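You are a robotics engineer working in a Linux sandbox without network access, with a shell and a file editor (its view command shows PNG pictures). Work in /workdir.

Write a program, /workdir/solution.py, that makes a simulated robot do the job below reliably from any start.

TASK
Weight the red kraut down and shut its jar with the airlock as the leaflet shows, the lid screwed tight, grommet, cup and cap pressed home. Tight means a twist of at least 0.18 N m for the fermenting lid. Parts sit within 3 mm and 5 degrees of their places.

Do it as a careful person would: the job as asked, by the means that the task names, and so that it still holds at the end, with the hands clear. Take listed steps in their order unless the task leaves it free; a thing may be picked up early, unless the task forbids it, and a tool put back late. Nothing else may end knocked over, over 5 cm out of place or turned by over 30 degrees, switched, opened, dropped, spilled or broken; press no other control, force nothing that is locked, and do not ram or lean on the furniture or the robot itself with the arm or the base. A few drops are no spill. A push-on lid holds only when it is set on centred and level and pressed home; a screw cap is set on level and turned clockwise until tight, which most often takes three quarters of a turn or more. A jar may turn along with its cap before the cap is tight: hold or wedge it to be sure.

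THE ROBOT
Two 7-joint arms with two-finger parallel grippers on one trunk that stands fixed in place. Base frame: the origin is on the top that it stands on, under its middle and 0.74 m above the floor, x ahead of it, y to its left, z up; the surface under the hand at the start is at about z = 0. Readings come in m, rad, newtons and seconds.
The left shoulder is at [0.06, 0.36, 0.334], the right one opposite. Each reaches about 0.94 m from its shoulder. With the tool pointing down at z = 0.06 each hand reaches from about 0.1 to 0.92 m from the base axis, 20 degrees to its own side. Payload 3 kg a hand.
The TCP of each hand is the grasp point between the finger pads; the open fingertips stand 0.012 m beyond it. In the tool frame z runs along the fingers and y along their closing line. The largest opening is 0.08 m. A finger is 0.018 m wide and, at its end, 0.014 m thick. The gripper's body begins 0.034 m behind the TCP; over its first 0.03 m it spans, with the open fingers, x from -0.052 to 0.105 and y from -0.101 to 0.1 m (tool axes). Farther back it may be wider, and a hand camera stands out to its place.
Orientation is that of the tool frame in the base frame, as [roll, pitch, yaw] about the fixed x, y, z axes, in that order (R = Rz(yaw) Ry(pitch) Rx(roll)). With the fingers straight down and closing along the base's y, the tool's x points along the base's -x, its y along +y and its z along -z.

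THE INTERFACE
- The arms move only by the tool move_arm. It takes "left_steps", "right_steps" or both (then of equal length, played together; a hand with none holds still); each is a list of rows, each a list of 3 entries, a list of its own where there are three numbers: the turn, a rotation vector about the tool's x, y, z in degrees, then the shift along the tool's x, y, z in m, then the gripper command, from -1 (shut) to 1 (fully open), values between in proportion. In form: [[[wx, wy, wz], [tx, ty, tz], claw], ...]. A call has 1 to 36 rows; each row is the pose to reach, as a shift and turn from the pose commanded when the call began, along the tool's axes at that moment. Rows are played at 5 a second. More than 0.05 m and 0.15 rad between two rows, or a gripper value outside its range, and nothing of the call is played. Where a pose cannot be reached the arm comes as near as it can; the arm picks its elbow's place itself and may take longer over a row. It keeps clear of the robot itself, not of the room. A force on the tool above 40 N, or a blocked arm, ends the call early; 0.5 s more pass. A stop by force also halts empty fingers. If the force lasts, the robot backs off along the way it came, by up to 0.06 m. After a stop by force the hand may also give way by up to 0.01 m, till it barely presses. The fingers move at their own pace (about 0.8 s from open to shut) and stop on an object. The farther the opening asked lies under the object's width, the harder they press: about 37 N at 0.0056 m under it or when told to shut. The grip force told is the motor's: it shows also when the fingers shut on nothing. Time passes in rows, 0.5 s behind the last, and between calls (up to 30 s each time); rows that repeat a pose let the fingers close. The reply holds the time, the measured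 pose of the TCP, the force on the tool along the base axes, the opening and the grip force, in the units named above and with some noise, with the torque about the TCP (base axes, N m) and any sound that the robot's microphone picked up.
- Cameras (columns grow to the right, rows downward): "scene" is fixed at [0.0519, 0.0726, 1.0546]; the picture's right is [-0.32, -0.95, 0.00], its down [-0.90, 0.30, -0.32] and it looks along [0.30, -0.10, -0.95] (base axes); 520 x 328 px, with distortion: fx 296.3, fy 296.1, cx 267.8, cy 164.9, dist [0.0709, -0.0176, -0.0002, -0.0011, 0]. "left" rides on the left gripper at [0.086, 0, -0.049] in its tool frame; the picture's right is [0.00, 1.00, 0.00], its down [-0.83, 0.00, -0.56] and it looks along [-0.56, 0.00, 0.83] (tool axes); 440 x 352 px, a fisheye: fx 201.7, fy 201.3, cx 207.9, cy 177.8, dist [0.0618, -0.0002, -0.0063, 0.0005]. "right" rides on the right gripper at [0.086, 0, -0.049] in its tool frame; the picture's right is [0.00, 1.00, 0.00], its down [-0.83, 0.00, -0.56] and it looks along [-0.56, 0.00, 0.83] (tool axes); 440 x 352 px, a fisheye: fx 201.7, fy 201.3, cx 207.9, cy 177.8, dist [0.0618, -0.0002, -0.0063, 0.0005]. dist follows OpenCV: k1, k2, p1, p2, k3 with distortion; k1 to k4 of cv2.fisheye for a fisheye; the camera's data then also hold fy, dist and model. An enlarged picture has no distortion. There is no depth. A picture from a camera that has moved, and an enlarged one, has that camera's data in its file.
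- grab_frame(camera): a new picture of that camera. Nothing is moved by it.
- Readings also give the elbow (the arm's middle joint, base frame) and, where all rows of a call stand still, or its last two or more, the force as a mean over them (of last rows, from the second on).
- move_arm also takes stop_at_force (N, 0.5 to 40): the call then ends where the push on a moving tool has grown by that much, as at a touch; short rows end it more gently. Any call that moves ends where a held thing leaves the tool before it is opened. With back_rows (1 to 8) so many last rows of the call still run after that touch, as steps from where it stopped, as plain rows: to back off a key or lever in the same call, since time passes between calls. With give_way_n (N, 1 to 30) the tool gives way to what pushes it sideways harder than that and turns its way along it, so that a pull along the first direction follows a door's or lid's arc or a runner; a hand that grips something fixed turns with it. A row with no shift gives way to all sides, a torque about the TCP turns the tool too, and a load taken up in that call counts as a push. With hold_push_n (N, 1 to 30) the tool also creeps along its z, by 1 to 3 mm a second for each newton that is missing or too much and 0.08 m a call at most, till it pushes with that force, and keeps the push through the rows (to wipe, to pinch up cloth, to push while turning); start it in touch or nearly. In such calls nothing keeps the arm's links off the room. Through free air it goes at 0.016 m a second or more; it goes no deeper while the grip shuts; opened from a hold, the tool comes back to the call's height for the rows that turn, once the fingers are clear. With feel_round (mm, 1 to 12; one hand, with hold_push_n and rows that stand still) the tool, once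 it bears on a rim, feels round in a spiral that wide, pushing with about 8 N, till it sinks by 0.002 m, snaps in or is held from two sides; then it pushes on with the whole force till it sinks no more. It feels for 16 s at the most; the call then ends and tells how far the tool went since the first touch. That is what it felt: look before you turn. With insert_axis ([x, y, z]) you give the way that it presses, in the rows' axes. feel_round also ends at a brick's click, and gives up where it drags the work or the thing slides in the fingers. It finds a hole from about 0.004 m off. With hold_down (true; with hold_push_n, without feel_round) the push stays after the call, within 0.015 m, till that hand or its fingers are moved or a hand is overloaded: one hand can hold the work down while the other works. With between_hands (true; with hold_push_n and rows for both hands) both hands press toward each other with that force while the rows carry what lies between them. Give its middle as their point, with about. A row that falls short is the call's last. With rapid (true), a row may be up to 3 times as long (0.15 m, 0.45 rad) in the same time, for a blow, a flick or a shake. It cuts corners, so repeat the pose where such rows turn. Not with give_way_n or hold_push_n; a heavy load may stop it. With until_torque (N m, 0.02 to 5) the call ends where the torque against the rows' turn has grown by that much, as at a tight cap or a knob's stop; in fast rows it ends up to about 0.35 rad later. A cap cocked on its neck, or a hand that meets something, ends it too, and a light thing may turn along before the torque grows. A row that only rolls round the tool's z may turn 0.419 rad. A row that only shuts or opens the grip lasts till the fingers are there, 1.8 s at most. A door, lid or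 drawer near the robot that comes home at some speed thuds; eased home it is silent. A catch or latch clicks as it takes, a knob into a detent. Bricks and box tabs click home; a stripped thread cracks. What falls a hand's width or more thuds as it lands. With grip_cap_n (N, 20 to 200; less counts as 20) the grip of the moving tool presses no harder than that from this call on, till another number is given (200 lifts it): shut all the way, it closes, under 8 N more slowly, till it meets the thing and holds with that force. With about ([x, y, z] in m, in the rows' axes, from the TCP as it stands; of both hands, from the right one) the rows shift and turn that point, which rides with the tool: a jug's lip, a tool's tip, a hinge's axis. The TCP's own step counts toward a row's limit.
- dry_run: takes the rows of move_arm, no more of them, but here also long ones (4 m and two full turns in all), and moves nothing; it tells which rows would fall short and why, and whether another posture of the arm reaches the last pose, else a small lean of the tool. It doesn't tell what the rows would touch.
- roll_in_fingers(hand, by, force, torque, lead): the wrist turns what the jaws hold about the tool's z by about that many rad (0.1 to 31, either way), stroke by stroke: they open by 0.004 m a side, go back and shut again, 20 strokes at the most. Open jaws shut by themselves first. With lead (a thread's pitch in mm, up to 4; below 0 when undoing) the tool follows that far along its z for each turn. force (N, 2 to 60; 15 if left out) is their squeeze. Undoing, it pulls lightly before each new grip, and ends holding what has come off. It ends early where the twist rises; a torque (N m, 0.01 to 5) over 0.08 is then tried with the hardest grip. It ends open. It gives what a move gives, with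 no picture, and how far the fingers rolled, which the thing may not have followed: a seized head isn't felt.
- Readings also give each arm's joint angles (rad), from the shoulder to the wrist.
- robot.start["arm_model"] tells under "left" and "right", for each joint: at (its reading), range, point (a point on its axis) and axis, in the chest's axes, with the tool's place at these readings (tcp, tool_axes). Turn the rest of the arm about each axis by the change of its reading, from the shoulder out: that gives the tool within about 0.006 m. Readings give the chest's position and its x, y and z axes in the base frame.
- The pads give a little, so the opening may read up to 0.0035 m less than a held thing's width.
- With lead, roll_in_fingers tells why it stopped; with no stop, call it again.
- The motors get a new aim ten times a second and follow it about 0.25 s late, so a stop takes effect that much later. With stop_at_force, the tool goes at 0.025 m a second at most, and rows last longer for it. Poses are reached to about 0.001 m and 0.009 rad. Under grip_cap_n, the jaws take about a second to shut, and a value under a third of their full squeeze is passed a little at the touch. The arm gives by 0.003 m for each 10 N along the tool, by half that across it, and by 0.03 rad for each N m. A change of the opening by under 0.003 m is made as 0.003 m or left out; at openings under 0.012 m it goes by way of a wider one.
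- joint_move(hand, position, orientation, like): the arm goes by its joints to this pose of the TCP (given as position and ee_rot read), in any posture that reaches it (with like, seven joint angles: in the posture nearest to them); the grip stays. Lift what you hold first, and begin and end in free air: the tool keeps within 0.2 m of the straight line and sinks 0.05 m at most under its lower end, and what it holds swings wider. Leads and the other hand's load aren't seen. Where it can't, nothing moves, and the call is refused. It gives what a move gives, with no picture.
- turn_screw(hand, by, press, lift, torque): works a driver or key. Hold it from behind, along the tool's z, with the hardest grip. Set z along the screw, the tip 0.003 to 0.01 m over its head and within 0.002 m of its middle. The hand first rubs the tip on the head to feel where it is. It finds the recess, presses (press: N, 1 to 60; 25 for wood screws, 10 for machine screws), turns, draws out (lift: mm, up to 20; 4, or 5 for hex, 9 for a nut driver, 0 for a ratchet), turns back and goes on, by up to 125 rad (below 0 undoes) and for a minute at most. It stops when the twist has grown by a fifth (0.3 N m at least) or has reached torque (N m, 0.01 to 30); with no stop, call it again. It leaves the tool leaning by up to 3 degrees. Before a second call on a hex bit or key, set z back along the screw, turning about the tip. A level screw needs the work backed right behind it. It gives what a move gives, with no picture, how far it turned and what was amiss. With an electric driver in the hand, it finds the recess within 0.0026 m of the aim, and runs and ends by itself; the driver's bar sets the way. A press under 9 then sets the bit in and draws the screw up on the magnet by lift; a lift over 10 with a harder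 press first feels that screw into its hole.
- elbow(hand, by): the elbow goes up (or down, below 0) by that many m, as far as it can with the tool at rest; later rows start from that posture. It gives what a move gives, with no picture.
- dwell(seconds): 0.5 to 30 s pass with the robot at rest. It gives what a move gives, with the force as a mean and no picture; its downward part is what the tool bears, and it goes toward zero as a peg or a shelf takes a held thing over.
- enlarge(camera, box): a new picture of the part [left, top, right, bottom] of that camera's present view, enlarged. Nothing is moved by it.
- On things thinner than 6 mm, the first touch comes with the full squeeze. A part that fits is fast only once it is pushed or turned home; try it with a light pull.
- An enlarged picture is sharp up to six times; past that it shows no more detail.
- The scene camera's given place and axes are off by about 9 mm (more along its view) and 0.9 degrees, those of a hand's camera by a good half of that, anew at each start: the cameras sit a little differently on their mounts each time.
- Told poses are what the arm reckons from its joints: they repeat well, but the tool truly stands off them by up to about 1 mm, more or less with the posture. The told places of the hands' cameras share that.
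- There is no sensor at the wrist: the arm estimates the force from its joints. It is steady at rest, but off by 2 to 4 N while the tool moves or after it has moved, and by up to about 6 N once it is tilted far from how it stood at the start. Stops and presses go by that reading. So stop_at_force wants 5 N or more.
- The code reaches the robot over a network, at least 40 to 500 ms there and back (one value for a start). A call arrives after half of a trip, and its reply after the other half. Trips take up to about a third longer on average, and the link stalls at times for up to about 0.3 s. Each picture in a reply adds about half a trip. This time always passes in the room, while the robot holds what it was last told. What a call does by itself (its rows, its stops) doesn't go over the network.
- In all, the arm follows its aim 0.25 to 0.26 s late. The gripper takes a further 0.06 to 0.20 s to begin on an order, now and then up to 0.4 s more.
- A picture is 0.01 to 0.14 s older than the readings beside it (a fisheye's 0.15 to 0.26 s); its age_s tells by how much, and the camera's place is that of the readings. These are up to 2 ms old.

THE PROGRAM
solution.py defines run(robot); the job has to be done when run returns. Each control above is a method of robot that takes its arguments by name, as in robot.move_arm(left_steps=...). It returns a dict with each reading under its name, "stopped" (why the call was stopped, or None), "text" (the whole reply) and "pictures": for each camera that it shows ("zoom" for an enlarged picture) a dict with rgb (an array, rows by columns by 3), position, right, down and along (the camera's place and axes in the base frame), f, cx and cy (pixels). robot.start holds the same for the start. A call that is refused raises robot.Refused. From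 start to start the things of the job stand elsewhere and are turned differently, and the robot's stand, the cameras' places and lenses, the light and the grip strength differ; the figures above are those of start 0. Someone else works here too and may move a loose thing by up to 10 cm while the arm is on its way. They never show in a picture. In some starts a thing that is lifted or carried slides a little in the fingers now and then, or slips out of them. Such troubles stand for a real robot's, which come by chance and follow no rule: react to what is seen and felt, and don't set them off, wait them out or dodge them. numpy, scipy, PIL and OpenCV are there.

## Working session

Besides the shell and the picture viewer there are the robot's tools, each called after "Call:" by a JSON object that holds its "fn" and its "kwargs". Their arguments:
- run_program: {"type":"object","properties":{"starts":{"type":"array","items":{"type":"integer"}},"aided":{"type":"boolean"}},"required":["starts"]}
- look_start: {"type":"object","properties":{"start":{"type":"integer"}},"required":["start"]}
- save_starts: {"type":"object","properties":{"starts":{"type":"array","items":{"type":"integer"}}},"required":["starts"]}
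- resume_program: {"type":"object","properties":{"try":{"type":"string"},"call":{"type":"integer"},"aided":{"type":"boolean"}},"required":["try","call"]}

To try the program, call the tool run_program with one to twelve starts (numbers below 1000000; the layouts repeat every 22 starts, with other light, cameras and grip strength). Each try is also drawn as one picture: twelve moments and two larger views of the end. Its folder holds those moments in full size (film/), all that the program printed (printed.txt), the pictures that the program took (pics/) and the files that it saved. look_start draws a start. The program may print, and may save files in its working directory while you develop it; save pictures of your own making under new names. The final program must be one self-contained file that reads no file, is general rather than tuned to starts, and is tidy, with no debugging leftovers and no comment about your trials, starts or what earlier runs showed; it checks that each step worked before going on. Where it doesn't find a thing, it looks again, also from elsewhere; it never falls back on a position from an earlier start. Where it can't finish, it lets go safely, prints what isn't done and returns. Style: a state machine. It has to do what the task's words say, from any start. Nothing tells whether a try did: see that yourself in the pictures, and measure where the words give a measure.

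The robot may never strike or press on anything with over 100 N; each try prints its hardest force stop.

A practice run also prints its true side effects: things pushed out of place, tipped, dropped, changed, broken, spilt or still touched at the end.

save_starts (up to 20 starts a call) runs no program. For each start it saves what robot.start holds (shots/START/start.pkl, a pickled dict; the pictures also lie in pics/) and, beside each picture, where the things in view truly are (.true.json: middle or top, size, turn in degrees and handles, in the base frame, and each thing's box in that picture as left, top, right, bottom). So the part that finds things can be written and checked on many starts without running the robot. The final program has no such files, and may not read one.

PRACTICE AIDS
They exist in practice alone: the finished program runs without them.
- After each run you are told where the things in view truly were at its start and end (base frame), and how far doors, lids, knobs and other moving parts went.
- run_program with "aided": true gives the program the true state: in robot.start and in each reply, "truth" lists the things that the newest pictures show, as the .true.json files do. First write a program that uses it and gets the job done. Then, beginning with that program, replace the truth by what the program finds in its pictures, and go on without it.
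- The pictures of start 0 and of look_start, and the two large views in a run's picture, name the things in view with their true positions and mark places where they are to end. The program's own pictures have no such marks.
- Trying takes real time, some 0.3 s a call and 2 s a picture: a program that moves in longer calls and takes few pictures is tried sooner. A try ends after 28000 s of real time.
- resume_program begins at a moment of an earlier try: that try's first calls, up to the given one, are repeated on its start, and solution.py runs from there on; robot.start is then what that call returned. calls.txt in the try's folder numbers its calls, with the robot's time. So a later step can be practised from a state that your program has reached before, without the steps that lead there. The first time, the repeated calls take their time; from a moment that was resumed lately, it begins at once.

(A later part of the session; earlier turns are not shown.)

```bash
cd /workdir && cat src/p2a_view.py
```

```text
# ---------------------------------------------------------------- pictures

FINGER_EDGES = MM * np.array([        # millimetres, in the tool's axes, y from a pad's inner face outward
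    [[8.93, 9.29, -4.5], [8.72, 9.31, 7]], [[6.3, 4, 11.15], [6.3, 9, 11.15]],
    [[8.48, 3, -5.57], [8.48, 8.5, -5.57]], [[-8.85, 3, -5.72], [-8.85, 8, -5.72]],
    [[-7, 7.91, -6.14], [7, 7.9, -6.14]], [[8.94, 16.82, -8.1], [10.07, 23.71, -20.2]],
    [[10.18, 25.18, -25], [10.22, 25.18, -28]], [[-9.25, 9.06, -8.13], [-9.9, 13.98, -16.72]],
    [[8.7, 14.3, -4], [8.61, 14.27, 7]]])
BODY_EDGE = MM * np.array([[14.08, -30, -34.44], [14.08, 30, -34.44]])
FINGER_WHITE = MM * np.array([[9.6, 16, -14], [9.8, 18, -17], [10, 19.5, -21], [10.2, 21, -26]])
HUES = {                              # hue, its range each way, least saturation
    "red": (-6, 19, 0.42), "orange": (25, 13, 0.55), "yellow": (51, 14, 0.52), "green": (108, 30, 0.28),
    "blue": (211, 20, 0.25), "magenta": (-43, 18, 0.25), "brown": (21, 7, 0.38), "wood": (37, 11, 0.2)}


def ramp(x, zero, one):
    return np.clip((x - zero) / (one - zero), 0, 1)


def told_camera(picture):
    return pose(np.array([picture["right"], picture["down"], picture["along"]]).T, picture["position"])


class Lens:
    """Maps between a camera's axes and its pixels."""

    def __init__(self, picture):
        self.fisheye = picture.get("model") == "fisheye"
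        self.focal = np.array([picture["f"], picture.get("fy", picture["f"])])
        self.centre = np.array([picture["cx"], picture["cy"]]) - 0.5
        self.size = np.array(picture["rgb"].shape[1::-1])
        self.angles = np.linspace(0, 1.5, 300)
        if self.fisheye:
            self.radii = self.angles * np.polyval([*picture["dist"][::-1], 1], self.angles ** 2)

    def pixels(self, local):
        flat, depth = local[..., :2], local[..., 2]
        if self.fisheye:
            radius = np.interp(np.arctan2(norm(flat), depth), self.angles, self.radii, right=9)
            return unit(flat) * radius[..., None] * self.focal + self.centre
        return flat / np.maximum(depth, 1e-3)[..., None] * self.focal + self.centre

    def rays(self, pixels):
        flat = (pixels - self.centre) / self.focal
        if self.fisheye:
            angle = np.interp(norm(flat), self.radii, self.angles)[..., None]
            return np.concatenate([unit(flat) * np.sin(angle), np.cos(angle)], -1)
        return unit(np.concatenate([flat, np.ones_like(flat[..., :1])], -1))

    def shows(self, pixels, border=2):
        inside = ((pixels > border) & (pixels < self.size - 1 - border)).all(-1)
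        return inside & (norm((pixels - self.centre) / self.focal) < (1.08 if self.fisheye else 9))


class Sight:
    """Where a hand's camera looks from: the pose of the tool, and of the camera on it."""

    def __init__(self, lens, tool, mount, opening):
        self.lens, self.tool, self.opening = lens, tool, opening
        self.camera = tool @ mount
        self.eye = self.camera[:3, 3]

    def sees(self, points, others=()):
        return self.lens.shows(self.pixels(points)) & ~self.covered(points, others)

    def pixels(self, points):
        return self.lens.pixels((points - self.eye) @ self.camera[:3, :3])

    def rays(self, pixels):
        return self.lens.rays(pixels) @ self.camera[:3, :3].T

    def scale(self, point):
        """Pixels to the metre at a point."""
        return norm(self.pixels(point + MM * np.array(across(unit(point - self.eye)))) - self.pixels(point)).mean() / MM

    def covered(self, points, others=()):
        """Which points lie behind the gripper or behind other bodies."""
        back = inverse(self.tool)
        eye = carry(back, self.eye[None])[0]
        boxes = gripper_boxes(self.opening)[:5] + MM * np.array([[-1.2, -1.2, -1.2], [1.2, 1.2, 1.2]])
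        boxes[4, 1, 0] = 0.018
        sight = carry(back, points) - eye + 1e-9
        hidden = sight[:, 2] < -1.4 * sight[:, 0]
        t = (boxes - eye) / sight[hidden, None, None]
        enter, leave = np.minimum(t[:, :, 0], t[:, :, 1]).max(-1), np.maximum(t[:, :, 0], t[:, :, 1]).min(-1)
        hidden[hidden] = ((enter < leave) & (enter < 1) & (leave > 0)).any(1)
        for body in others:
            hidden |= body.first_hit(self.eye[None], unit(points - self.eye)) < norm(points - self.eye) - 0.0015
        return hidden

    def normals(self, points, tangents):
        """Pixels of edge points, their normals, and how far they move along these for a shift."""
        pixels = self.pixels(points)
        slope = (self.pixels(points[:, None] + 1e-5 * np.eye(3)) - pixels[:, None]) / 1e-5
        normals = unit((tangents[..., None] * slope).sum(1))[:, ::-1] * [-1, 1]
        return pixels, normals, dot(slope, normals[:, None])


class View(Sight):
    """A picture from a hand's camera."""

    def __init__(self, picture, tool, mount, opening, gain=1.0):
        super().__init__(Lens(picture), tool, mount, opening)
        self.rgb = cv2.GaussianBlur((picture["rgb"] * gain).astype(np.float32), (0, 0), 0.7)
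        self.maps = {}

    def balance(self):
        """Gains that make the white fingers grey and bring the table's brightness to 128."""
        links = np.vstack([(FINGER_WHITE + Y * self.opening / 2) * [1, side, 1] for side in (1, -1)])
        white = np.median(self.at(self.rgb, carry(self.tool, links)), 0)
        table = grid(spaced(0.1, 0.45, 0.01), spaced(-0.6, 0.6, 0.01), [0])
        table = self.at(self.rgb, table[self.sees(table)])
        return white.mean() / white * 128 / np.median(table, 0).mean()

    def likeness(self, colour):
        """For each pixel, from 0 to 1, how well it passes for the colour."""
        if colour not in self.maps:
            hue, saturation, value = np.moveaxis(cv2.cvtColor(self.rgb, cv2.COLOR_RGB2HSV), -1, 0)
            red, green, blue = np.moveaxis(self.rgb, -1, 0) / np.maximum(value, 1)
            if colour in ("white", "paper"):
                like = ramp(green - (red + blue) / 2, 0.04, 0.02) * ramp(red - blue, 0.16, 0.08)
                like = like * (ramp(value, 115, 145) if colour == "white" else ramp(value, 70, 95))
            elif colour == "black":
                like = ramp(value, 85, 62) * ramp(green - blue, 0.06, 0) * ramp(saturation, 0.42, 0.27)
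            else:
                middle, width, least = HUES[colour]
                like = (ramp(abs((hue - middle + 180) % 360 - 180), width + 3, width - 3)
                        * ramp(saturation, least - 0.07, least + 0.07) * ramp(value, 20, 40))
                if colour == "wood":
                    like = like * ramp(saturation, 0.6, 0.5)
            self.maps[colour] = like.astype(np.float32)
        return self.maps[colour]

    def edge_strength(self, pixels, normals, blur):
        """From 0 to 1, how clearly an edge square to the normals passes each pixel (rows, columns, 2)."""
        blur = max(round(blur), 1)
        if blur not in self.maps:
            down, right = np.gradient(cv2.GaussianBlur(self.rgb, (0, 0), blur), axis=(0, 1))
            self.maps[blur] = np.stack([dot(right, right) - dot(down, down), 2 * dot(right, down),
                                        dot(right, right) + dot(down, down)], -1) * (2.5 * blur) ** 2
        even, odd, power = np.moveaxis(sample(self.maps[blur], pixels), -1, 0)
        x, y = normals.T
        square = np.maximum(even * (x * x - y * y) + odd * 2 * x * y - 0.6 * power, 0) / 0.4
        return np.sqrt(square) / (np.sqrt(power) + 25) * self.lens.shows(pixels)

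    def at(self, image, points):
        return sample(image, self.pixels(points)[:, None])[:, 0]


def sample(image, pixels):
    """The image at an array (rows, columns, 2) of pixels."""
    return np.concatenate([cv2.remap(image, part, None, cv2.INTER_LINEAR, borderMode=cv2.BORDER_REPLICATE)
                           for part in np.array_split(pixels.astype(np.float32), len(pixels) // 30000 + 1)])


def profiles(image, pixels, normals, offsets):
    """The image along each normal, averaged a little along the edge."""
    lines = pixels[:, None] + offsets[:, None] * normals[:, None]
    beside = (normals[:, ::-1] * [-1, 1])[:, None]
    return sum(sample(image, lines + step * beside) for step in (-1.5, 0, 1.5)) / 3


def peaks(response, offsets):
    """Offset and height of each line's best peak, near ones preferred; height 0 where it has none."""
    inner = response[:, 1:-1]
    ranked = inner * (inner >= response[:, :-2]) * (inner >= response[:, 2:])
    ranked = ranked * np.exp(-(offsets[1:-1] / offsets[-1]) ** 2)
    best, lines = ranked.argmax(1) + 1, np.arange(len(response))
    a, b, c = (response[lines, best + i] for i in (-1, 0, 1))
    fine = np.clip(0.5 * (a - c) / np.minimum(a - 2 * b + c, -1e-6), -1, 1)
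    return offsets[best] + fine * (offsets[1] - offsets[0]), b * (ranked.max(1) > 0)


def nearest_edges(image, pixels, normals, reach):
    """Offset (pixels) and contrast of the colour edge that each normal crosses within reach."""
    offsets = np.arange(-np.ceil(reach) - 1.5, np.ceil(reach) + 1.6, 0.5)
    lines = profiles(image, pixels, normals, offsets)
    return peaks(norm(lines[:, 4:] - lines[:, :-4]), offsets[2:-2])


def finger_edges(opening):
    segments = [BODY_EDGE] + [(edge + Y * opening / 2) * [1, side, 1] for edge in FINGER_EDGES for side in (1, -1)]
    part = np.linspace(0, 1, 8)[:, None]
    return (np.vstack([a + (b - a) * part for a, b in segments]),
            np.repeat([unit(b - a) for a, b in segments], len(part), 0))


def calibrate(shots, mount):
    """The camera's pose on the tool from pictures of the fingers, and the share of edges that fit it."""
    offsets = MM * grid(spaced(-12, 12, 1), spaced(-12, 12, 1), spaced(-27, 27, 3)) @ mount[:3, :3].T
    score = 0
    for picture, opening in shots:
        view = View(picture, np.eye(4), mount, opening)
        points, tangents = (rows[1::3] for rows in finger_edges(opening))
        normals = view.normals(points, tangents)[1]
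        grey = cv2.GaussianBlur(np.sqrt(view.rgb.mean(2)), (0, 0), 1.5)
        slope = sample(np.stack(np.gradient(grey)[::-1], -1), view.pixels(points - offsets[:, None]))
        score = score + np.minimum(abs(dot(slope, normals)), 0.4).sum(1)
    mount = shift(offsets[score.argmax()]) @ mount
    for reach in (8, 6, 4, 3, 2, 2):
        rows, misses = [], []
        for picture, opening in shots:
            view = View(picture, np.eye(4), mount, opening)
            points, tangents = finger_edges(opening)
            pixels, normals, slope = view.normals(points, tangents)
            miss, contrast = nearest_edges(view.rgb, pixels, normals, reach)
            good = view.lens.shows(pixels, 4) & (contrast > 8)
            rows.append(np.c_[slope, np.cross(points, slope)][good])
            misses.append(miss[good])
        step, misses = robust_step(np.vstack(rows), np.concatenate(misses), reach / 4, np.eye(6) * 100, np.zeros(6))
        mount = inverse(pose(Rotation.from_rotvec(step[3:]).as_matrix(), step[:3])) @ mount
    return mount, (abs(misses) < 0.6).sum() / (len(shots) * len(points))


def robust_step(rows, misses, spread, prior, drift, weights=1.0):
    """Least squares that plays down outliers, with prior rows pulling the drift back to zero."""
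    step = np.zeros(rows.shape[1])
    for width in (3, 2, 1, 1, 1):
        trust = weights / (1 + ((misses - rows @ step) / (spread * width)) ** 2) ** 2 / spread ** 2
        step = np.linalg.solve((rows.T * trust) @ rows + prior.T @ prior,
                               (rows.T * trust) @ misses - prior.T @ prior @ drift)
    return step, misses - rows @ step
```

```bash
cd /workdir && cat src/p2b_find.py
```

```text
# ---------------------------------------------------------------- finding and measuring

def stiffness(shift_spread, turn_degrees, axes=np.eye(3)):
    """Prior rows for a fit: how far a body may shift along, and turn about, the given axes."""
    spreads = np.r_[np.broadcast_to(shift_spread, 3), np.radians(np.broadcast_to(turn_degrees, 3))]
    return np.kron(np.eye(2), axes.T) / spreads[:, None]


LOOSE = stiffness([0.03, 0.03, 0.005], 12)
STANDING = stiffness([0.01, 0.01, 0.0007], 0.3)


def seen_edges(body, view, others):
    """The body's edge points that the view shows, with their pixels, normals and slopes."""
    points, tangents = body.edges(view.eye, max(6 / view.scale(body.middle), 0.001))
    keep = np.isinf(body.first_hit(points, unit(view.eye - points), 0.0005)) & view.sees(points, others)
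    return (points[keep], *view.normals(points[keep], tangents[keep]))


def outline_misses(body, view, pixels, normals, reach):
    """For edge points on the body's outline, the offset to where its colour ends, and how clearly."""
    inside = [np.isfinite(body.first_hit(view.eye[None], view.rays(pixels + side * normals))) for side in (-1, 1)]
    offsets = np.linspace(-1.5, 1.5, 37) * max(reach, 4)
    sums = np.cumsum(profiles(view.likeness(body.shape.colour), pixels, normals, offsets), 1)
    drop = (2 * sums[:, 5:-5] - sums[:, :-10] - sums[:, 10:]) / 5 * (1.0 * inside[0] - inside[1])[:, None]
    return peaks(np.maximum(drop, 0), (offsets[5:-5] + offsets[6:-4]) / 2)


def fit(body, views, prior, reaches, others=()):
    """The body moved onto its edges in the views: by colour while the reach is long, then by contrast."""
    start = body
    for reach in MM * np.array(reaches):
        rows, misses, weights = [np.zeros((0, 6))], [[]], [[]]
        for view in views:
            points, pixels, normals, slope = seen_edges(body, view, others)
            scale = view.scale(body.middle)
            if len(points) < 8:
                continue
            if reach > 0.0026:
                miss, strength = outline_misses(body, view, pixels, normals, reach * scale)
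                weight = ramp(strength, 0.15, 0.5)
            else:
                miss, strength = nearest_edges(view.rgb, pixels, normals, max(reach * scale, 1.5))
                weight = ramp(strength, 3, 20)
            rows.append(np.c_[slope, np.cross(points - body.middle, slope)] / scale)
            misses.append(miss / scale)
            weights.append(weight * 30 / max(len(points), 60))
        drift = np.r_[body.middle - start.middle, np.cross(start.axis, body.axis)]
        step = robust_step(np.vstack(rows), np.concatenate(misses), reach / 3, prior, drift, np.concatenate(weights))[0]
        body = Body.around(body.shape, body.middle + step[:3], Rotation.from_rotvec(step[3:]).apply(body.axis))
    return body


FAR, NEAR, FINE = (14, 10, 7, 4, 3), (5, 3), (2, 1.4, 1, 0.7, 0.6)


def slide(body, views, span, others=(), axes=(X, Y)):
    """The body shifted along two axes, by up to span, to where its edges meet the most in the views."""
    while span > 0.0015:
        step = max(span / 12, 0.0004)
        offsets = grid(*[spaced(-span, span, step)] * 2) @ np.array(axes)
        score = -1e-3 * norm(offsets)
        for view in views:
            points, _, normals, _ = seen_edges(body, view, others)
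            if len(points):
                pick = slice(None, None, len(points) // 120 + 1)
                pixels = view.pixels(points[pick] + offsets[:, None])
                score = score + view.edge_strength(pixels, normals[pick], 0.5 * step * view.scale(body.middle)).mean(1)
        body, span = body.moved(shift(offsets[score.argmax()])), step
    return body


def evidence(body, views, others=()):
    """Length of the body's edges that the views confirm, and of all that they ought to show."""
    found = total = 1e-6
    for view in views:
        _, pixels, normals, _ = seen_edges(body, view, others)
        scale = view.scale(body.middle)
        if len(pixels):
            slack = max(0.0005 * scale, 1)
            miss, strength = nearest_edges(view.rgb, pixels, normals, 2.5 * slack)
            found += (ramp(strength, 3, 12) * ramp(abs(miss), 1.5 * slack, 0.7 * slack)).sum() * max(6 / scale, 0.001)
            total += len(pixels) * max(6 / scale, 0.001)
    return found, total


def overlap(body, views, others=()):
    """How well the body's silhouette and the patch of its colour cover each other, from 0 to 1."""
    both = either = 1e-6
    for view in views:
        sight = body.middle - view.eye
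        fan = grid(*[np.linspace(-1.15, 1.15, 36) * body.shape.reach] * 2) @ np.array(across(unit(sight)))
        rays = unit(sight + fan[norm(fan) < 1.15 * body.shape.reach])
        depth = body.first_hit(view.eye[None], rays)
        points = view.eye + rays * np.where(np.isfinite(depth), depth, norm(sight) + 0.1)[:, None]
        like, on, seen = view.at(view.likeness(body.shape.colour), points), np.isfinite(depth), view.sees(points, others)
        both, either = both + (like * on)[seen].sum(), either + np.maximum(like, on)[seen].sum()
    return both / either * (either > 20)


def confirmed(body, views, others=()):
    found, total = evidence(body, views, others)
    return found / total > 0.45 and total > 0.02 and (body.shape is JAR or overlap(body, views, others) > 0.25)


def measure(body, views, prior, others=(), span=0.008, axes=(X, Y)):
    """A body that is about where it is thought to be, fitted to the views; None if they don't bear it out."""
    starts = [body, slide(body, views, span, others, axes), fit(body, views, prior, NEAR, others)]
    best = max((fit(start, views, prior, FINE, others) for start in starts),
               key=lambda fitted: np.dot(evidence(fitted, views, others), [1, -0.3]))
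    return best if confirmed(best, views, others) else None


def colour_share(views, points, colour, others):
    """For each point, how well it passes for the colour, as a mean over the views that show it."""
    seen = np.array([view.sees(points, others) for view in views])
    like = np.array([view.at(view.likeness(colour), points) for view in views])
    return (like * seen).sum(0) / np.maximum(seen.sum(0), 1)


def sightings(shape, views, centre, span, height, others=()):
    """Places on a level, the likeliest first, where the views show a patch of the shape's colour and size."""
    step = 0.003
    xs, ys = (np.arange(middle - half, middle + half, step) for middle, half in zip(centre, np.broadcast_to(span, 2)))
    points = grid(xs, ys, [height])
    inner, outer = {JAR: (0, 0.04), SEAL: (0.038, 0.048)}.get(shape, (0, shape.radius))
    beyond = outer + 0.006 if shape in (JAR, SEAL) else shape.reach + 0.004
    radius = norm(grid(*[np.arange(-30, 31) * step] * 2)).reshape(61, 61)
    kernel = 0
    for sign, ring in ((1, (radius >= inner) & (radius < outer)), (-1, abs(radius - beyond - 0.005) < 0.005),
                       (-0.5, radius < inner - 0.008)):
        kernel = kernel + sign * ring / max(ring.sum(), 1)
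    mean = colour_share(views, points, shape.colour, others).reshape(len(xs), len(ys))
    score = cv2.filter2D(mean, -1, kernel, borderType=cv2.BORDER_CONSTANT).ravel()
    places = []
    while len(places) < 4 and score.max() > 0.12:
        places.append(points[score.argmax()])
        score[norm(points - places[-1]) < max(shape.reach, 0.025)] = 0
    return places


def identify(shape, views, place, others=()):
    """How a loose part lies near a place: the best fit, and by what length of edge it beats other ways."""
    def resting(axis, level):
        body = Body.around(shape, place, axis)
        return body.moved(shift(UP * (level - body.lowest())))

    sideways = turn(UP, np.radians(np.arange(0, 360, 30))) @ X if shape.height > shape.radius else ()
    rough = [fit(resting(axis, 0.007), views, LOOSE, FAR, others) for axis in [UP, -UP, *sideways]]
    rough.sort(key=lambda body: -overlap(body, views, others))
    guesses = [Body.around(shape, body.middle, body.axis * sign) for body in rough[:3] for sign in (1, -1)]
    guesses += [resting(UP * sign, level) for sign in (1, -1) for level in (0, 0.01)]
    scored = []
    for guess in guesses:
        body = fit(slide(guess, views, 0.015, others), views, LOOSE, FINE, others)
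        found, total = evidence(body, views, others)
        afloat = max(abs(body.lowest() - 0.005) - 0.009, 0) / 0.01 + max(min(abs(body.tilt - [0, 90, 180])) - 22, 0) / 15
        girth = 2 * np.pi * shape.radius * len(views)
        scored.append((found - 0.4 * total + girth * (overlap(body, views, others) - 0.5 * afloat), body))
    best, body = max(scored, key=lambda entry: entry[0])
    return body, best - max((score for score, rival in scored if rival.axis @ body.axis < 0.7), default=0)


class Leaflet:
    """The leaflet, a wedge that leans away from the robot: the middle of its front edge, and its turn."""

    HALF_WIDTH, DEPTH, HEIGHT, SETBACK = 0.21, 0.193, 0.265, 0.15

    def __init__(self, x, y, yaw):
        self.frame = pose(turn(UP, yaw), [x, y, 0])

    @classmethod
    def find(cls, views):
        """The pose at which the face is white inside its lower edge and its sides, and not outside."""
        up_face = unit([cls.SETBACK, 0, cls.HEIGHT])
        along, rising = spaced(-0.19, 0.19, 0.02)[:, None] * Y, spaced(0.02, 0.14, 0.02)[:, None] * up_face
        rim = np.vstack([along, rising + Y * cls.HALF_WIDTH, rising - Y * cls.HALF_WIDTH])
        inward = np.repeat([up_face, -Y, Y], [len(along), len(rising), len(rising)], 0)
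        best = np.array([0.48, 0, 0])
        for span, step in (([0.14, 0.3, 0.12], [0.01, 0.02, 0.06]), ([0.012, 0.024, 0.06], [0.003, 0.004, 0.015])):
            trials = best + grid(*(spaced(-half, half, size) for half, size in zip(span, step)))
            frames = pose(turn(UP, trials[:, 2]), trials * [1, 1, 0])
            score = 0
            for view, sign in itertools.product(views, (1, -1)):
                points = carry(frames, rim + sign * inward * 1.5 * step[0]).reshape(-1, 3)
                white = (view.at(view.likeness("paper"), points) - 0.5) * view.sees(points)
                score = score + sign * white.reshape(len(trials), -1).mean(1)
            best = trials[score.argmax()]
        return cls(*best) if score.max() > 0.1 * len(views) else None

    def first_hit(self, origins, directions):
        normal = self.frame[:3, :3] @ unit([-self.HEIGHT, 0, self.SETBACK])
        t = (self.frame[:3, 3] - origins) @ normal / (directions @ normal + 1e-9)
        _, y, z = carry(inverse(self.frame), origins + directions * t[:, None]).T
        return np.where((t > 0) & (abs(y) < self.HALF_WIDTH + 0.005) & (z > 0) & (z < self.HEIGHT), t, np.inf)

    def points(self):
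        front = grid([0], spaced(-self.HALF_WIDTH, self.HALF_WIDTH, 0.012), spaced(0, self.HEIGHT, 0.012))
        back = front + np.outer(self.DEPTH - (self.DEPTH - self.SETBACK) * front[:, 2] / self.HEIGHT, X)
        front = front + np.outer(self.SETBACK * front[:, 2] / self.HEIGHT, X)
        return carry(self.frame, np.vstack([front, back, (front + back) / 2]))




class Ground:
    """The height of what covers the table, cell by cell: the boards, and cloth that lies about."""

    CELL, CORNER, CLOTH = 0.003, np.array([0, -0.81]), 0.075

    def __init__(self, views, others):
        self.heights = np.zeros((230, 500), np.float32)
        self.cells = grid(*map(np.arange, self.heights.shape)) * self.CELL + self.CORNER
        for colour, level, top in (("wood", BOARD, BOARD), ("blue", 0.03, self.CLOTH)):
            share = colour_share(views, np.c_[self.cells, np.full(len(self.cells), level)], colour, others)
            patches = np.uint8(share > 0.5).reshape(self.heights.shape)
            for operation, size in ((cv2.MORPH_OPEN, 3), (cv2.MORPH_CLOSE, 17), (cv2.MORPH_OPEN, 7)):
                patches = cv2.morphologyEx(patches, operation, np.ones((size, size)))
            for outline in cv2.findContours(patches, cv2.RETR_EXTERNAL, cv2.CHAIN_APPROX_SIMPLE)[0]:
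                if cv2.contourArea(outline) * self.CELL ** 2 > 0.01:
                    corners = cv2.boxPoints(cv2.minAreaRect(outline)) if colour == "wood" else cv2.convexHull(outline)
                    cv2.fillConvexPoly(self.heights, np.rint(corners).astype(np.int32), top)
        self.heights = cv2.dilate(self.heights, np.ones((3, 3)))

    def level(self, points):
        index = np.rint((points[..., :2] - self.CORNER) / self.CELL).astype(int)
        return self.heights[tuple(np.moveaxis(np.clip(index, 0, np.array(self.heights.shape) - 1), -1, 0))]

    def gap(self, points):
        return (points[..., 2] - self.level(points)).min(-1)

    def points(self):
        cloth = self.cells[self.heights.ravel() > 2 * BOARD][::7]
        return np.c_[cloth, np.full(len(cloth), self.CLOTH)]
```

```bash
cd /workdir && cat src/p3_arm.py
```

```text
# ---------------------------------------------------------------- arms and free space

FINGERTIP = 0.012                     # how far the fingertips stand beyond the TCP
JOINT_WEIGHT = np.array([1.0, 1.0, 0.8, 0.8, 0.5, 0.5, 0.3])
EASY_RANGE = [-2.2, -9, -1.9, -9, -2.4, 0.08, -9], [2.2, 9, 1.9, 9, 2.4, 9, 9]     # keeps the arm from twisting up
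GRIPPER_BALLS = MM * np.array(        # millimetres: centre in the tool's axes and radius
    [[0, y, -66, 42] for y in (-70, -25, 25, 70)] + [[-38, 0, -58, 27], [50, 0, -65, 30], [84, 0, -60, 33]]
    + [[0, 0, -120, 52], [0, 55, -122, 38], [0, 0, -165, 52], [0, 0, -207, 55], [0, 0, -243, 50]])


def gripper_boxes(opening):
    """Fingertips, finger links, body, plug and camera as (low, high) corners in the tool's axes."""
    half = opening / 2 / MM
    boxes = [[[-9, half, -8], [9, half + 14.5, 12]], [[-9, -half - 14.5, -8], [9, -half, 12]],
             [[-10.5, half, -34], [10.5, half + 25.5, -8]], [[-10.5, -half - 25.5, -34], [10.5, -half, -8]],
             [[-30, -102, -130], [30, 102, -34]], [[-53, -18, -78], [-30, 18, -38]],
             [[30, -28, -90], [107, 28, -34]]]
    return MM * np.array(boxes)


def gripper_edges(opening):
    """Points along the edges of the gripper's boxes."""
    out = []
    for low, high in gripper_boxes(opening):
        points = grid(*(np.linspace(a, b, 3 + int((b - a) / 0.025)) for a, b in zip(low, high)))
        out.append(points[(np.isclose(points, low) | np.isclose(points, high)).sum(1) > 1])
    return np.vstack(out)


def gripper_gap(tool, opening, points):
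    """Distance from the gripper to the nearest of the points, its body counted a little larger."""
    boxes = gripper_boxes(opening)
    near = carry(inverse(tool), points)
    near = near[(abs(near - [0.027, 0, -0.06]) < [0.105, 0.125, 0.095]).all(1)]
    beyond = np.maximum(boxes[:, :1] - near, near - boxes[:, 1:])
    gaps = norm(np.maximum(beyond, 0)) + np.minimum(beyond.max(-1), 0)
    return (gaps - 0.002 * (np.arange(len(boxes)) > 3)[:, None]).min(initial=0.02)


def angle_about(axis, start, end):
    return np.arctan2(dot(np.cross(start, end), axis), dot(start, end) - dot(start, axis) * dot(end, axis))


def two_turns(first, second, start, end, branch):
    """Angles about two square axes such that turn(first) turn(second) takes start to end; else NaN."""
    a, b = dot(end, first), dot(start, second)
    rest = dot(start, start) - a * a - b * b
    height = branch * np.sqrt(np.where(rest > -1e-6, abs(rest), np.nan))
    middle = a[:, None] * first + b[:, None] * second + height[:, None] * np.cross(first, second)
    return angle_about(first, middle, end), angle_about(second, start, middle)


class Arm:
    """Kinematics of one arm, and balls that cover its links."""

    def __init__(self, side, start):
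        model = start["arm_model"][side]
        chest = pose(np.array(start["chest axes"]).T, start["chest position"])
        self.at = np.array(model["at"])
        self.low, self.high = np.clip(np.array(model["range"]).T, *EASY_RANGE)
        self.point = carry(chest, np.array(model["point"]))
        self.axis = unit(np.array(model["axis"]) @ chest[:3, :3].T)
        self.tool = chest @ pose(np.array(model["tool_axes"]).T, model["tcp"])
        shoulder, _, upper, elbow, wrist = self.point[:5]
        fore = wrist + self.axis[4] * ((elbow - wrist) @ self.axis[4])
        hinge = self.axis
        balls = [(0, shoulder - UP * drop, radius) for drop, radius in ((0.27, 0.1), (0.19, 0.075), (0.11, 0.065))]
        balls += [(1, shoulder + hinge[1] * offset, 0.068) for offset in (-0.06, 0.06)]
        balls += [(2, shoulder + (upper - shoulder) * part, 0.063) for part in (0.33, 0.57, 0.8)]
        balls += [(4, elbow + hinge[3] * offset, 0.062) for offset in (-0.05, 0.05)]
        balls += [(5, fore + (wrist - fore) * part + hinge[5] * offset, radius) for part, offset, radius in
                  ((0.2, 0, 0.063), (0.42, 0.01, 0.06), (0.6, 0.07, 0.045), (0.8, 0.085, 0.045),
                   (1, 0.075, 0.058), (1, 0, 0.058))]
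        self.link, self.centre, self.radius = (np.array(column) for column in zip(*balls))

    def joint(self, i, angle):
        rotation = turn(self.axis[i], angle)
        return pose(rotation, self.point[i] - rotation @ self.point[i])

    def links(self, q):
        """For postures (n, 7): how the base and each link stand off their places in the model."""
        frames = [np.tile(np.eye(4), (len(q), 1, 1))]
        for i in range(7):
            frames.append(frames[-1] @ self.joint(i, q[:, i] - self.at[i]))
        return np.stack(frames, 1)

    def tools(self, q):
        return self.links(q)[:, 7] @ self.tool

    def balls(self, q, extra):
        """Centres (n, m, 3) and radii of the links' balls, then the gripper's and the extra ones."""
        frames = self.links(q)
        arm = carry(frames[:, self.link], self.centre[:, None])[:, :, 0]
        hand = np.vstack([GRIPPER_BALLS, extra])
        return (np.concatenate([arm, carry(frames[:, 7] @ self.tool, hand[:, :3])], 1),
                np.concatenate([self.radius, hand[:, 3]]))

    def postures(self, tools, count=48):
        """Closed-form postures for tool poses, for a sweep of the last joint: (pose index, q)."""
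        index, last = grid(np.arange(len(tools)), np.linspace(self.low[6] + 0.1, self.high[6] - 0.1, count)).T
        index, last = index.astype(int), last - self.at[6]
        sixth = tools[index] @ inverse(self.tool) @ self.joint(6, -last)
        shoulder, elbow, wrist = self.point[0], self.point[3], self.point[4]
        seen = carry(inverse(sixth), shoulder[None])[:, 0] - wrist
        upper, fore = shoulder - elbow, wrist - elbow
        cosine = (upper @ upper + fore @ fore - dot(seen, seen)) / (2 * norm(upper) * norm(fore))
        inner = np.arccos(np.where(abs(cosine) < 1, cosine, np.nan))
        bend = angle_about(self.axis[3], fore, upper) - inner
        goal = carry(self.joint(3, -bend), shoulder[None])[:, 0] - wrist
        found = []
        for wrist_branch, shoulder_branch in itertools.product((1, -1), repeat=2):
            roll, pitch = two_turns(self.axis[4], self.axis[5], seen, goal, wrist_branch)
            lower = turn(self.axis[3], bend) @ turn(self.axis[4], roll) @ turn(self.axis[5], pitch)
            third = sixth[:, :3, :3] @ np.swapaxes(lower, 1, 2)
            pan, lift = two_turns(self.axis[0], self.axis[1], np.tile(self.axis[2], (len(last), 1)),
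                                  third @ self.axis[2], shoulder_branch)
            rest = np.swapaxes(turn(self.axis[0], pan) @ turn(self.axis[1], lift), 1, 2) @ third
            twist = angle_about(self.axis[2], self.axis[1], rest @ self.axis[1])
            found.append(np.stack([pan, lift, twist, bend, roll, pitch, last], 1) + self.at)
        q = (np.vstack(found) - self.low) % (2 * np.pi) + self.low
        good = self.margin(q) > 0.11
        return np.tile(index, 4)[good], q[good]

    def nearest(self, tool, like):
        """The posture for a tool pose that is nearest to another, or None if all are far from it."""
        q = self.postures(tool[None], 240)[1]
        apart = norm((q - like) * JOINT_WEIGHT)
        return q[apart.argmin()] if len(q) and apart.min() < 0.8 else None

    def margin(self, q):
        return np.minimum(q - self.low, self.high - q).min(-1)

    def strain(self, q):
        """How awkward postures are: near a joint's limit, or far from elbow-up and untwisted."""
        room = np.minimum(q - self.low, self.high - q)
        return ((np.maximum(0.45 - room, 0) / 0.25) ** 2).sum(-1) + (q[:, [0, 2, 4]] ** 2) @ [0.25, 0.35, 0.15]


class Space:
    """Where one arm, with its load, may go: clear of the things, the room and both arms."""

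    def __init__(self, arm, load, points, other_balls):
        self.arm, self.load = arm, load
        self.things = cKDTree(points)
        self.other = other_balls

    def gap(self, q, gripper=True):
        """Least clearance of each posture; without gripper, that may come near the table and the things."""
        centres, radii = self.arm.balls(q, self.load)
        links = len(self.arm.radius)
        moving = centres[:, 5:]
        x, y, z = np.moveaxis(moving, -1, 0)
        things = np.minimum(z - BOARD, self.things.query(moving, distance_upper_bound=0.16)[0])
        if not gripper:
            things[:, links - 5:links + 2] = things[:, links - 5 + len(GRIPPER_BALLS):] = 1
        room = [things, REACH_X - x, x - BEHIND_X, REACH_Y[1] - y, y - REACH_Y[0],
                np.interp(x, *CEILING) - z,
                np.hypot(np.maximum(x - 0.06 + 0.2 * np.maximum(z - 0.12, 0), 0), np.maximum(abs(y) - 0.05, 0)),
                (norm(moving[:, :, None] - self.other[0]) - self.other[1]).min(-1) - 0.01]
        own = norm(centres[:, links - 2:, None] - centres[:, None, :7]) - radii[links - 2:, None] - radii[:7]
        return np.minimum((np.min(room, 0) - radii[5:]).min(1), own.min((1, 2)) - 0.018)

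    def clear_between(self, a, b, margin):
        return self.gap(a + (b - a) * spaced(0, 1, 0.05 / max(abs(b - a).max(), 0.05))[:, None]).min() >= margin

    def route(self, start, goal, rng):
        """Postures from start to goal whose straight joint moves are clear; None if none is found."""
        ends = np.array([start, goal])
        margin = min(0.02, self.gap(ends).min() - 0.003)
        if self.clear_between(start, goal, margin):
            return ends
        raised = shift(UP * np.array([[0.05], [0.1], [0.17]]))[:, None] @ self.arm.tools(ends)
        near = start + (goal - start) * rng.random((900, 1))
        near += rng.normal(size=near.shape) * rng.uniform(0.1, 0.8, (len(near), 1))
        nodes = np.vstack([self.arm.postures(raised.reshape(-1, 4, 4), 24)[1], near[self.arm.margin(near) > 0.1]])
        nodes = nodes[self.arm.tools(nodes)[:, 2, 2] < max(self.arm.tools(ends)[:, 2, 2].max() + 0.15, -0.7)]
        nodes = np.vstack([ends, nodes[self.gap(nodes) > 0.025][:350]])
        cost = norm((nodes[:, None] - nodes) * JOINT_WEIGHT) + 0.25 + 0.1 * self.arm.strain(nodes)
        checked = set()
        for _ in range(400):
            length, before = dijkstra(cost, indices=0, return_predecessors=True)
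            if length[1] > 99:
                break
            path = [1]
            while path[-1]:
                path.append(before[path[-1]])
            for a, b in zip(path, path[1:]):
                if (a, b) not in checked and not self.clear_between(nodes[a], nodes[b], margin):
                    cost[a, b] = cost[b, a] = 999
                    break
                checked.add((a, b))
            else:
                return nodes[path[::-1]]
        return None
```

```bash
cd /workdir && cat src/p4_hand.py
```

```text
# ---------------------------------------------------------------- the hands

OPEN = 0.08                           # the largest opening
NO_BALLS = np.zeros((0, 4))


class Hand:
    """Moves one arm and takes its camera's pictures. Both hands share one set of readings."""

    def __init__(self, robot, side, readings):
        self.robot, self.side, self.readings = robot, side, readings
        self.arm = Arm(side, robot.start)
        self.outward = 1 if side == "left" else -1
        self.aim, self.asked_opening = self.tool, OPEN       # the pose and the opening last commanded
        self.load = None              # what the hand holds, as a body in the tool's axes
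        picture = robot.start["pictures"].get(side) or self.call("grab_frame", camera=side)["pictures"][side]
        self.lens = Lens(picture)
        self.mount = inverse(self.tool) @ told_camera(picture)
        self.gain = 1.0
        self.calibrated = False

    def call(self, control, **arguments):
        try:
            reply = getattr(self.robot, control)(**arguments)
        except self.robot.Refused as refusal:
            raise NoWay(f"{control} was refused: {refusal}") from None
        self.readings.update(reply)
        if self.load and "left the tool" in (reply.get("stopped") or ""):
            self.aim = self.tool
            raise Setback("it slipped out of the fingers")
        return reply

    def reading(self, name):
        return np.array(self.readings[f"{self.side}_{name}"], float)

    @property
    def tool(self):
        return pose(Rotation.from_euler("xyz", self.reading("ee_rot")).as_matrix(), self.reading("position"))

    @property
    def posture(self):
        return self.reading("joint angles")

    @property
    def opening(self):
        return float(self.reading("width"))

    def extra_balls(self, opening=None, load=None):
        """Balls that cover the fingers and the load."""
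        half = (self.opening if opening is None else opening) / 2
        balls = [[0, side * (half + out), z, radius]
                 for side in (1, -1) for out, z, radius in ((0.007, 0.002, 0.014), (0.014, -0.02, 0.018))]
        load = load or self.load
        if load:
            points = load.points()
            cells = np.unique(np.floor((points - points.min(0)) / 0.03), axis=0, return_inverse=True)[1].ravel()
            for cell in range(cells.max() + 1):
                centre = points[cells == cell].mean(0)
                balls.append([*centre, norm(points[cells == cell] - centre).max()])
        return np.array(balls)

    def balls(self):
        centres, radii = self.arm.balls(self.posture[None], self.extra_balls())
        return centres[0], radii

    def rows(self, goal, step, hold):
        """Rows along the straight line from the commanded pose to the goal."""
        change = inverse(self.aim) @ goal
        spin, offset = Rotation.from_matrix(change[:3, :3]).as_rotvec(degrees=True), change[:3, 3]
        count = int(np.ceil(max(min(norm(offset) / step, 36 - hold), norm(offset) / 0.048, norm(spin) / 7, 1)))
        claw = float(np.clip(2 * self.asked_opening / OPEN - 1, -1, 1))
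        return [[(spin * part).tolist(), (offset * part).tolist(), claw]
                for part in np.minimum(np.arange(1, count + hold + 1) / count, 1)]

    def play(self, rows, goal, **options):
        """Plays rows that end at the goal, and notes where that leaves the commanded pose."""
        reply = self.call("move_arm", **{f"{self.side}_steps": rows}, **options)
        way, miss = unit(goal[:3, 3] - self.aim[:3, 3]), self.tool[:3, 3] - goal[:3, 3]
        if "on the row's line" in reply["text"]:
            self.aim = shift(way * (miss @ way)) @ goal
        elif reply["stopped"] or "hold_push_n" in options:
            self.aim = self.tool
        else:
            self.aim = goal
        return reply

    def line(self, goal, step=0.025, hold=0, **options):
        return self.play(self.rows(goal, step, hold), goal, **options)

    def glide(self, goal, step=0.025, within=None):
        """A straight move through free air; if need be it is made good until the tool is within so much."""
        aim = goal
        for _ in range(3):
            reply = self.line(aim, step, **({"stop_at_force": 10} if step < 0.01 else {}))
            if reply["stopped"]:
                raise Setback(f"the {self.side} hand was stopped: {reply['stopped']}")
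            if within:
                self.rest()
            miss = goal[:3, 3] - self.tool[:3, 3]
            if norm(miss) > 0.004:
                raise NoWay(f"the {self.side} hand falls short")
            if not within or norm(miss[:2]) < within:
                return
            aim = shift(0.7 * miss) @ aim

    def rise(self, height):
        self.line(shift(UP * height) @ self.aim, 0.015)

    def can_reach(self, goal):
        reply = self.call("dry_run", **{f"{self.side}_steps": self.rows(goal, 0.025, 0)})
        return not reply.get(f"{self.side} hand would fall short")

    def set_opening(self, opening, **options):
        self.asked_opening = min(opening, OPEN)
        claw = 2 * self.asked_opening / OPEN - 1
        return self.play([[[0, 0, 0], [0, 0, 0], claw]] * 3, self.aim, **options)

    def hop(self, start, goal):
        """A straight move of the joints, in pieces over which the tool stays near its chord."""
        tools = self.arm.tools(np.linspace(start, goal, 9))
        path = tools[:, :3, 3]
        if (norm(path - np.linspace(path[0], path[-1], 9)).max() > 0.08 or abs(goal - start).max() > 1.8
                or path[:, 2].min() < path[[0, -1], 2].min() - 0.02):
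            self.hop(start, (start + goal) / 2)
            self.hop((start + goal) / 2, goal)
            return
        reply = self.call("joint_move", hand=self.side, position=path[-1].tolist(), like=goal.tolist(),
                          orientation=Rotation.from_matrix(tools[-1, :3, :3]).as_euler("xyz").tolist())
        self.aim = self.tool if reply["stopped"] else tools[-1]
        if reply["stopped"]:
            raise Setback(f"the {self.side} arm was stopped: {reply['stopped']}")

    def rest(self, seconds=0.5):
        self.call("dwell", seconds=seconds)

    def picture(self, points=None):
        """The camera's whole picture, or an enlargement of the part that shows the points."""
        if points is None:
            return self.call("grab_frame", camera=self.side)["pictures"][self.side]
        pixels = self.lens.pixels(carry(inverse(self.tool @ self.mount), points))
        middle = (pixels.min(0) + pixels.max(0)) / 2
        half = np.clip(np.ptp(pixels, axis=0).max() / 2 + 8, 37, 150)
        middle = np.clip(middle, half, self.lens.size - half)
        box = [int(edge) for edge in (*(middle - half), *(middle + half))]
        return self.call("enlarge", camera=self.side, box=box)["pictures"]["zoom"]

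    def view(self, body=None):
        """A view of everything, or a close one of a body."""
        points = body and body.middle + 1.3 * body.shape.reach * np.vstack([np.eye(3), -np.eye(3)])
        return View(self.picture(points), self.tool, self.mount, self.opening, self.gain)

    def held(self):
        """Where the load is in the room."""
        return self.load.moved(self.tool)

    def calibrate_camera(self):
        """Finds how the camera really sits on the tool, and its colour cast. Needs the table in view."""
        shots = []
        for opening in (0.012, 0.04, OPEN):
            self.set_opening(opening)
            self.rest()
            shots.append((self.picture(carry(self.tool, finger_edges(max(opening, 0.04))[0])), self.opening))
        mount, share = calibrate(shots, self.mount)
        if share > 0.5:
            self.mount, self.calibrated = mount, True
        self.gain = self.gain * self.view().balance()


class Rig:
    """Both hands, and what is known of the things round them."""

    def __init__(self, robot):
        self.readings = dict(robot.start)
        self.hands = [Hand(robot, side, self.readings) for side in SIDES]
        self.bodies = {}              # shape: where it was last seen, unless it is held
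        self.fixtures = grid(spaced(0.45, 0.7, 0.025), spaced(-0.5, 0.45, 0.025), spaced(0.03, 0.28, 0.05))
        self.busy = self.hands[0]     # the hand that works; the other one is parked
        self.rng = np.random.default_rng(0)

    def other(self, hand):
        return self.hands[hand is self.hands[0]]

    def points(self, *but):
        return np.vstack([self.fixtures] + [body.points() for shape, body in self.bodies.items() if shape not in but])

    def space(self, hand, opening=None, load=None):
        return Space(hand.arm, hand.extra_balls(opening, load), self.points(), self.other(hand).balls())

    def travel(self, hand, posture):
        """Takes the arm to a posture, round everything that is known."""
        for _ in range(3):
            if abs(hand.posture - posture).max() < 0.02:
                return
            path = self.space(hand).route(hand.posture, posture, self.rng)
            if path is None:
                continue
            for stop in path[1:]:
                hand.hop(hand.posture, stop)
                if abs(hand.posture - stop).max() > 0.3:
                    break
            if norm(hand.tool[:3, 3] - hand.arm.tools(posture[None])[0, :3, 3]) < 0.01:
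                return
        raise NoWay(f"no free way for the {hand.side} arm")

    def ranked(self, hand, tools, costs=0.0, space=None, gripper=True, each=3):
        """Clear postures for the tool poses, the best first: (cost, pose index, posture)."""
        index, q = hand.arm.postures(tools, 120)
        cost = (costs + np.zeros(len(tools)))[index] + hand.arm.strain(q) + 0.25 * norm((q - hand.posture) * JOINT_WEIGHT)
        order = np.argsort(cost)
        space, taken = space or self.space(hand), np.zeros(len(tools), int)
        for chunk in np.array_split(order, len(order) // 300 + 1):
            chunk = chunk[taken[index[chunk]] < each]
            for i in chunk[space.gap(q[chunk], gripper) > 0.008] if len(chunk) else ():
                taken[index[i]] += 1
                if taken[index[i]] <= each:
                    yield cost[i], index[i], q[i]

    def go(self, hand, tools, costs=0.0):
        """Takes the hand to the best of the tool poses that it can get to; tells which."""
        trouble = NoWay(f"the {hand.side} hand cannot get there")
        for _, index, posture in itertools.islice(self.ranked(hand, tools, costs, each=1), 5):
            try:
                self.travel(hand, posture)
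                return index
            except NoWay as no_way:
                trouble = no_way
        raise trouble

    def approaches(self, hand, tools, starts, costs):
        """Ways to reach tool poses along straight lines from their starts, or from above these.

        Yields (cost, pose index, posture to begin in), the best first."""
        space = self.space(hand)
        for cost, index, posture in itertools.islice(self.ranked(hand, tools, costs, space, False, 2), 150):
            for rise in (0, 0.04, 0.08, 0.12):
                posture = hand.arm.nearest(shift(UP * rise) @ starts[index], posture)
                if posture is None or space.gap(posture[None], False) < 0.005:
                    break
                if space.gap(posture[None]) > 0.005:
                    yield cost, index, posture
                    break

    def approach(self, hands, tools, starts, costs):
        """Takes the hand that suits best to the start for one of the tool poses: (hand, pose index)."""
        ways = [(*way, hand) for hand in hands
                for way in itertools.islice(self.approaches(hand, tools, starts, costs), 4)]
        trouble = NoWay("no hand can get there")
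        for _, index, posture, hand in sorted(ways, key=lambda way: way[0]):
            try:
                self.take_turn(hand)
                self.travel(hand, posture)
                if hand.can_reach(tools[index]):
                    if norm(hand.aim - starts[index]).max() > 0.002:
                        hand.glide(starts[index])
                    return hand, index
            except NoWay as no_way:
                trouble = no_way
        raise trouble

    def take_turn(self, hand):
        """Makes a hand the one that works, and gets the other out of its way."""
        if hand is not self.busy:
            self.park(self.busy)
            self.busy = hand

    def park(self, hand):
        places = grid([0.3, 0.36], hand.outward * np.array([0.45, 0.5]), [0.38])
        if norm(places - hand.tool[:3, 3]).min() > 0.03:
            self.go(hand, pose(pointing_down(spaced(-60, 60, 30), 15)[:, None], places).reshape(-1, 4, 4))
```

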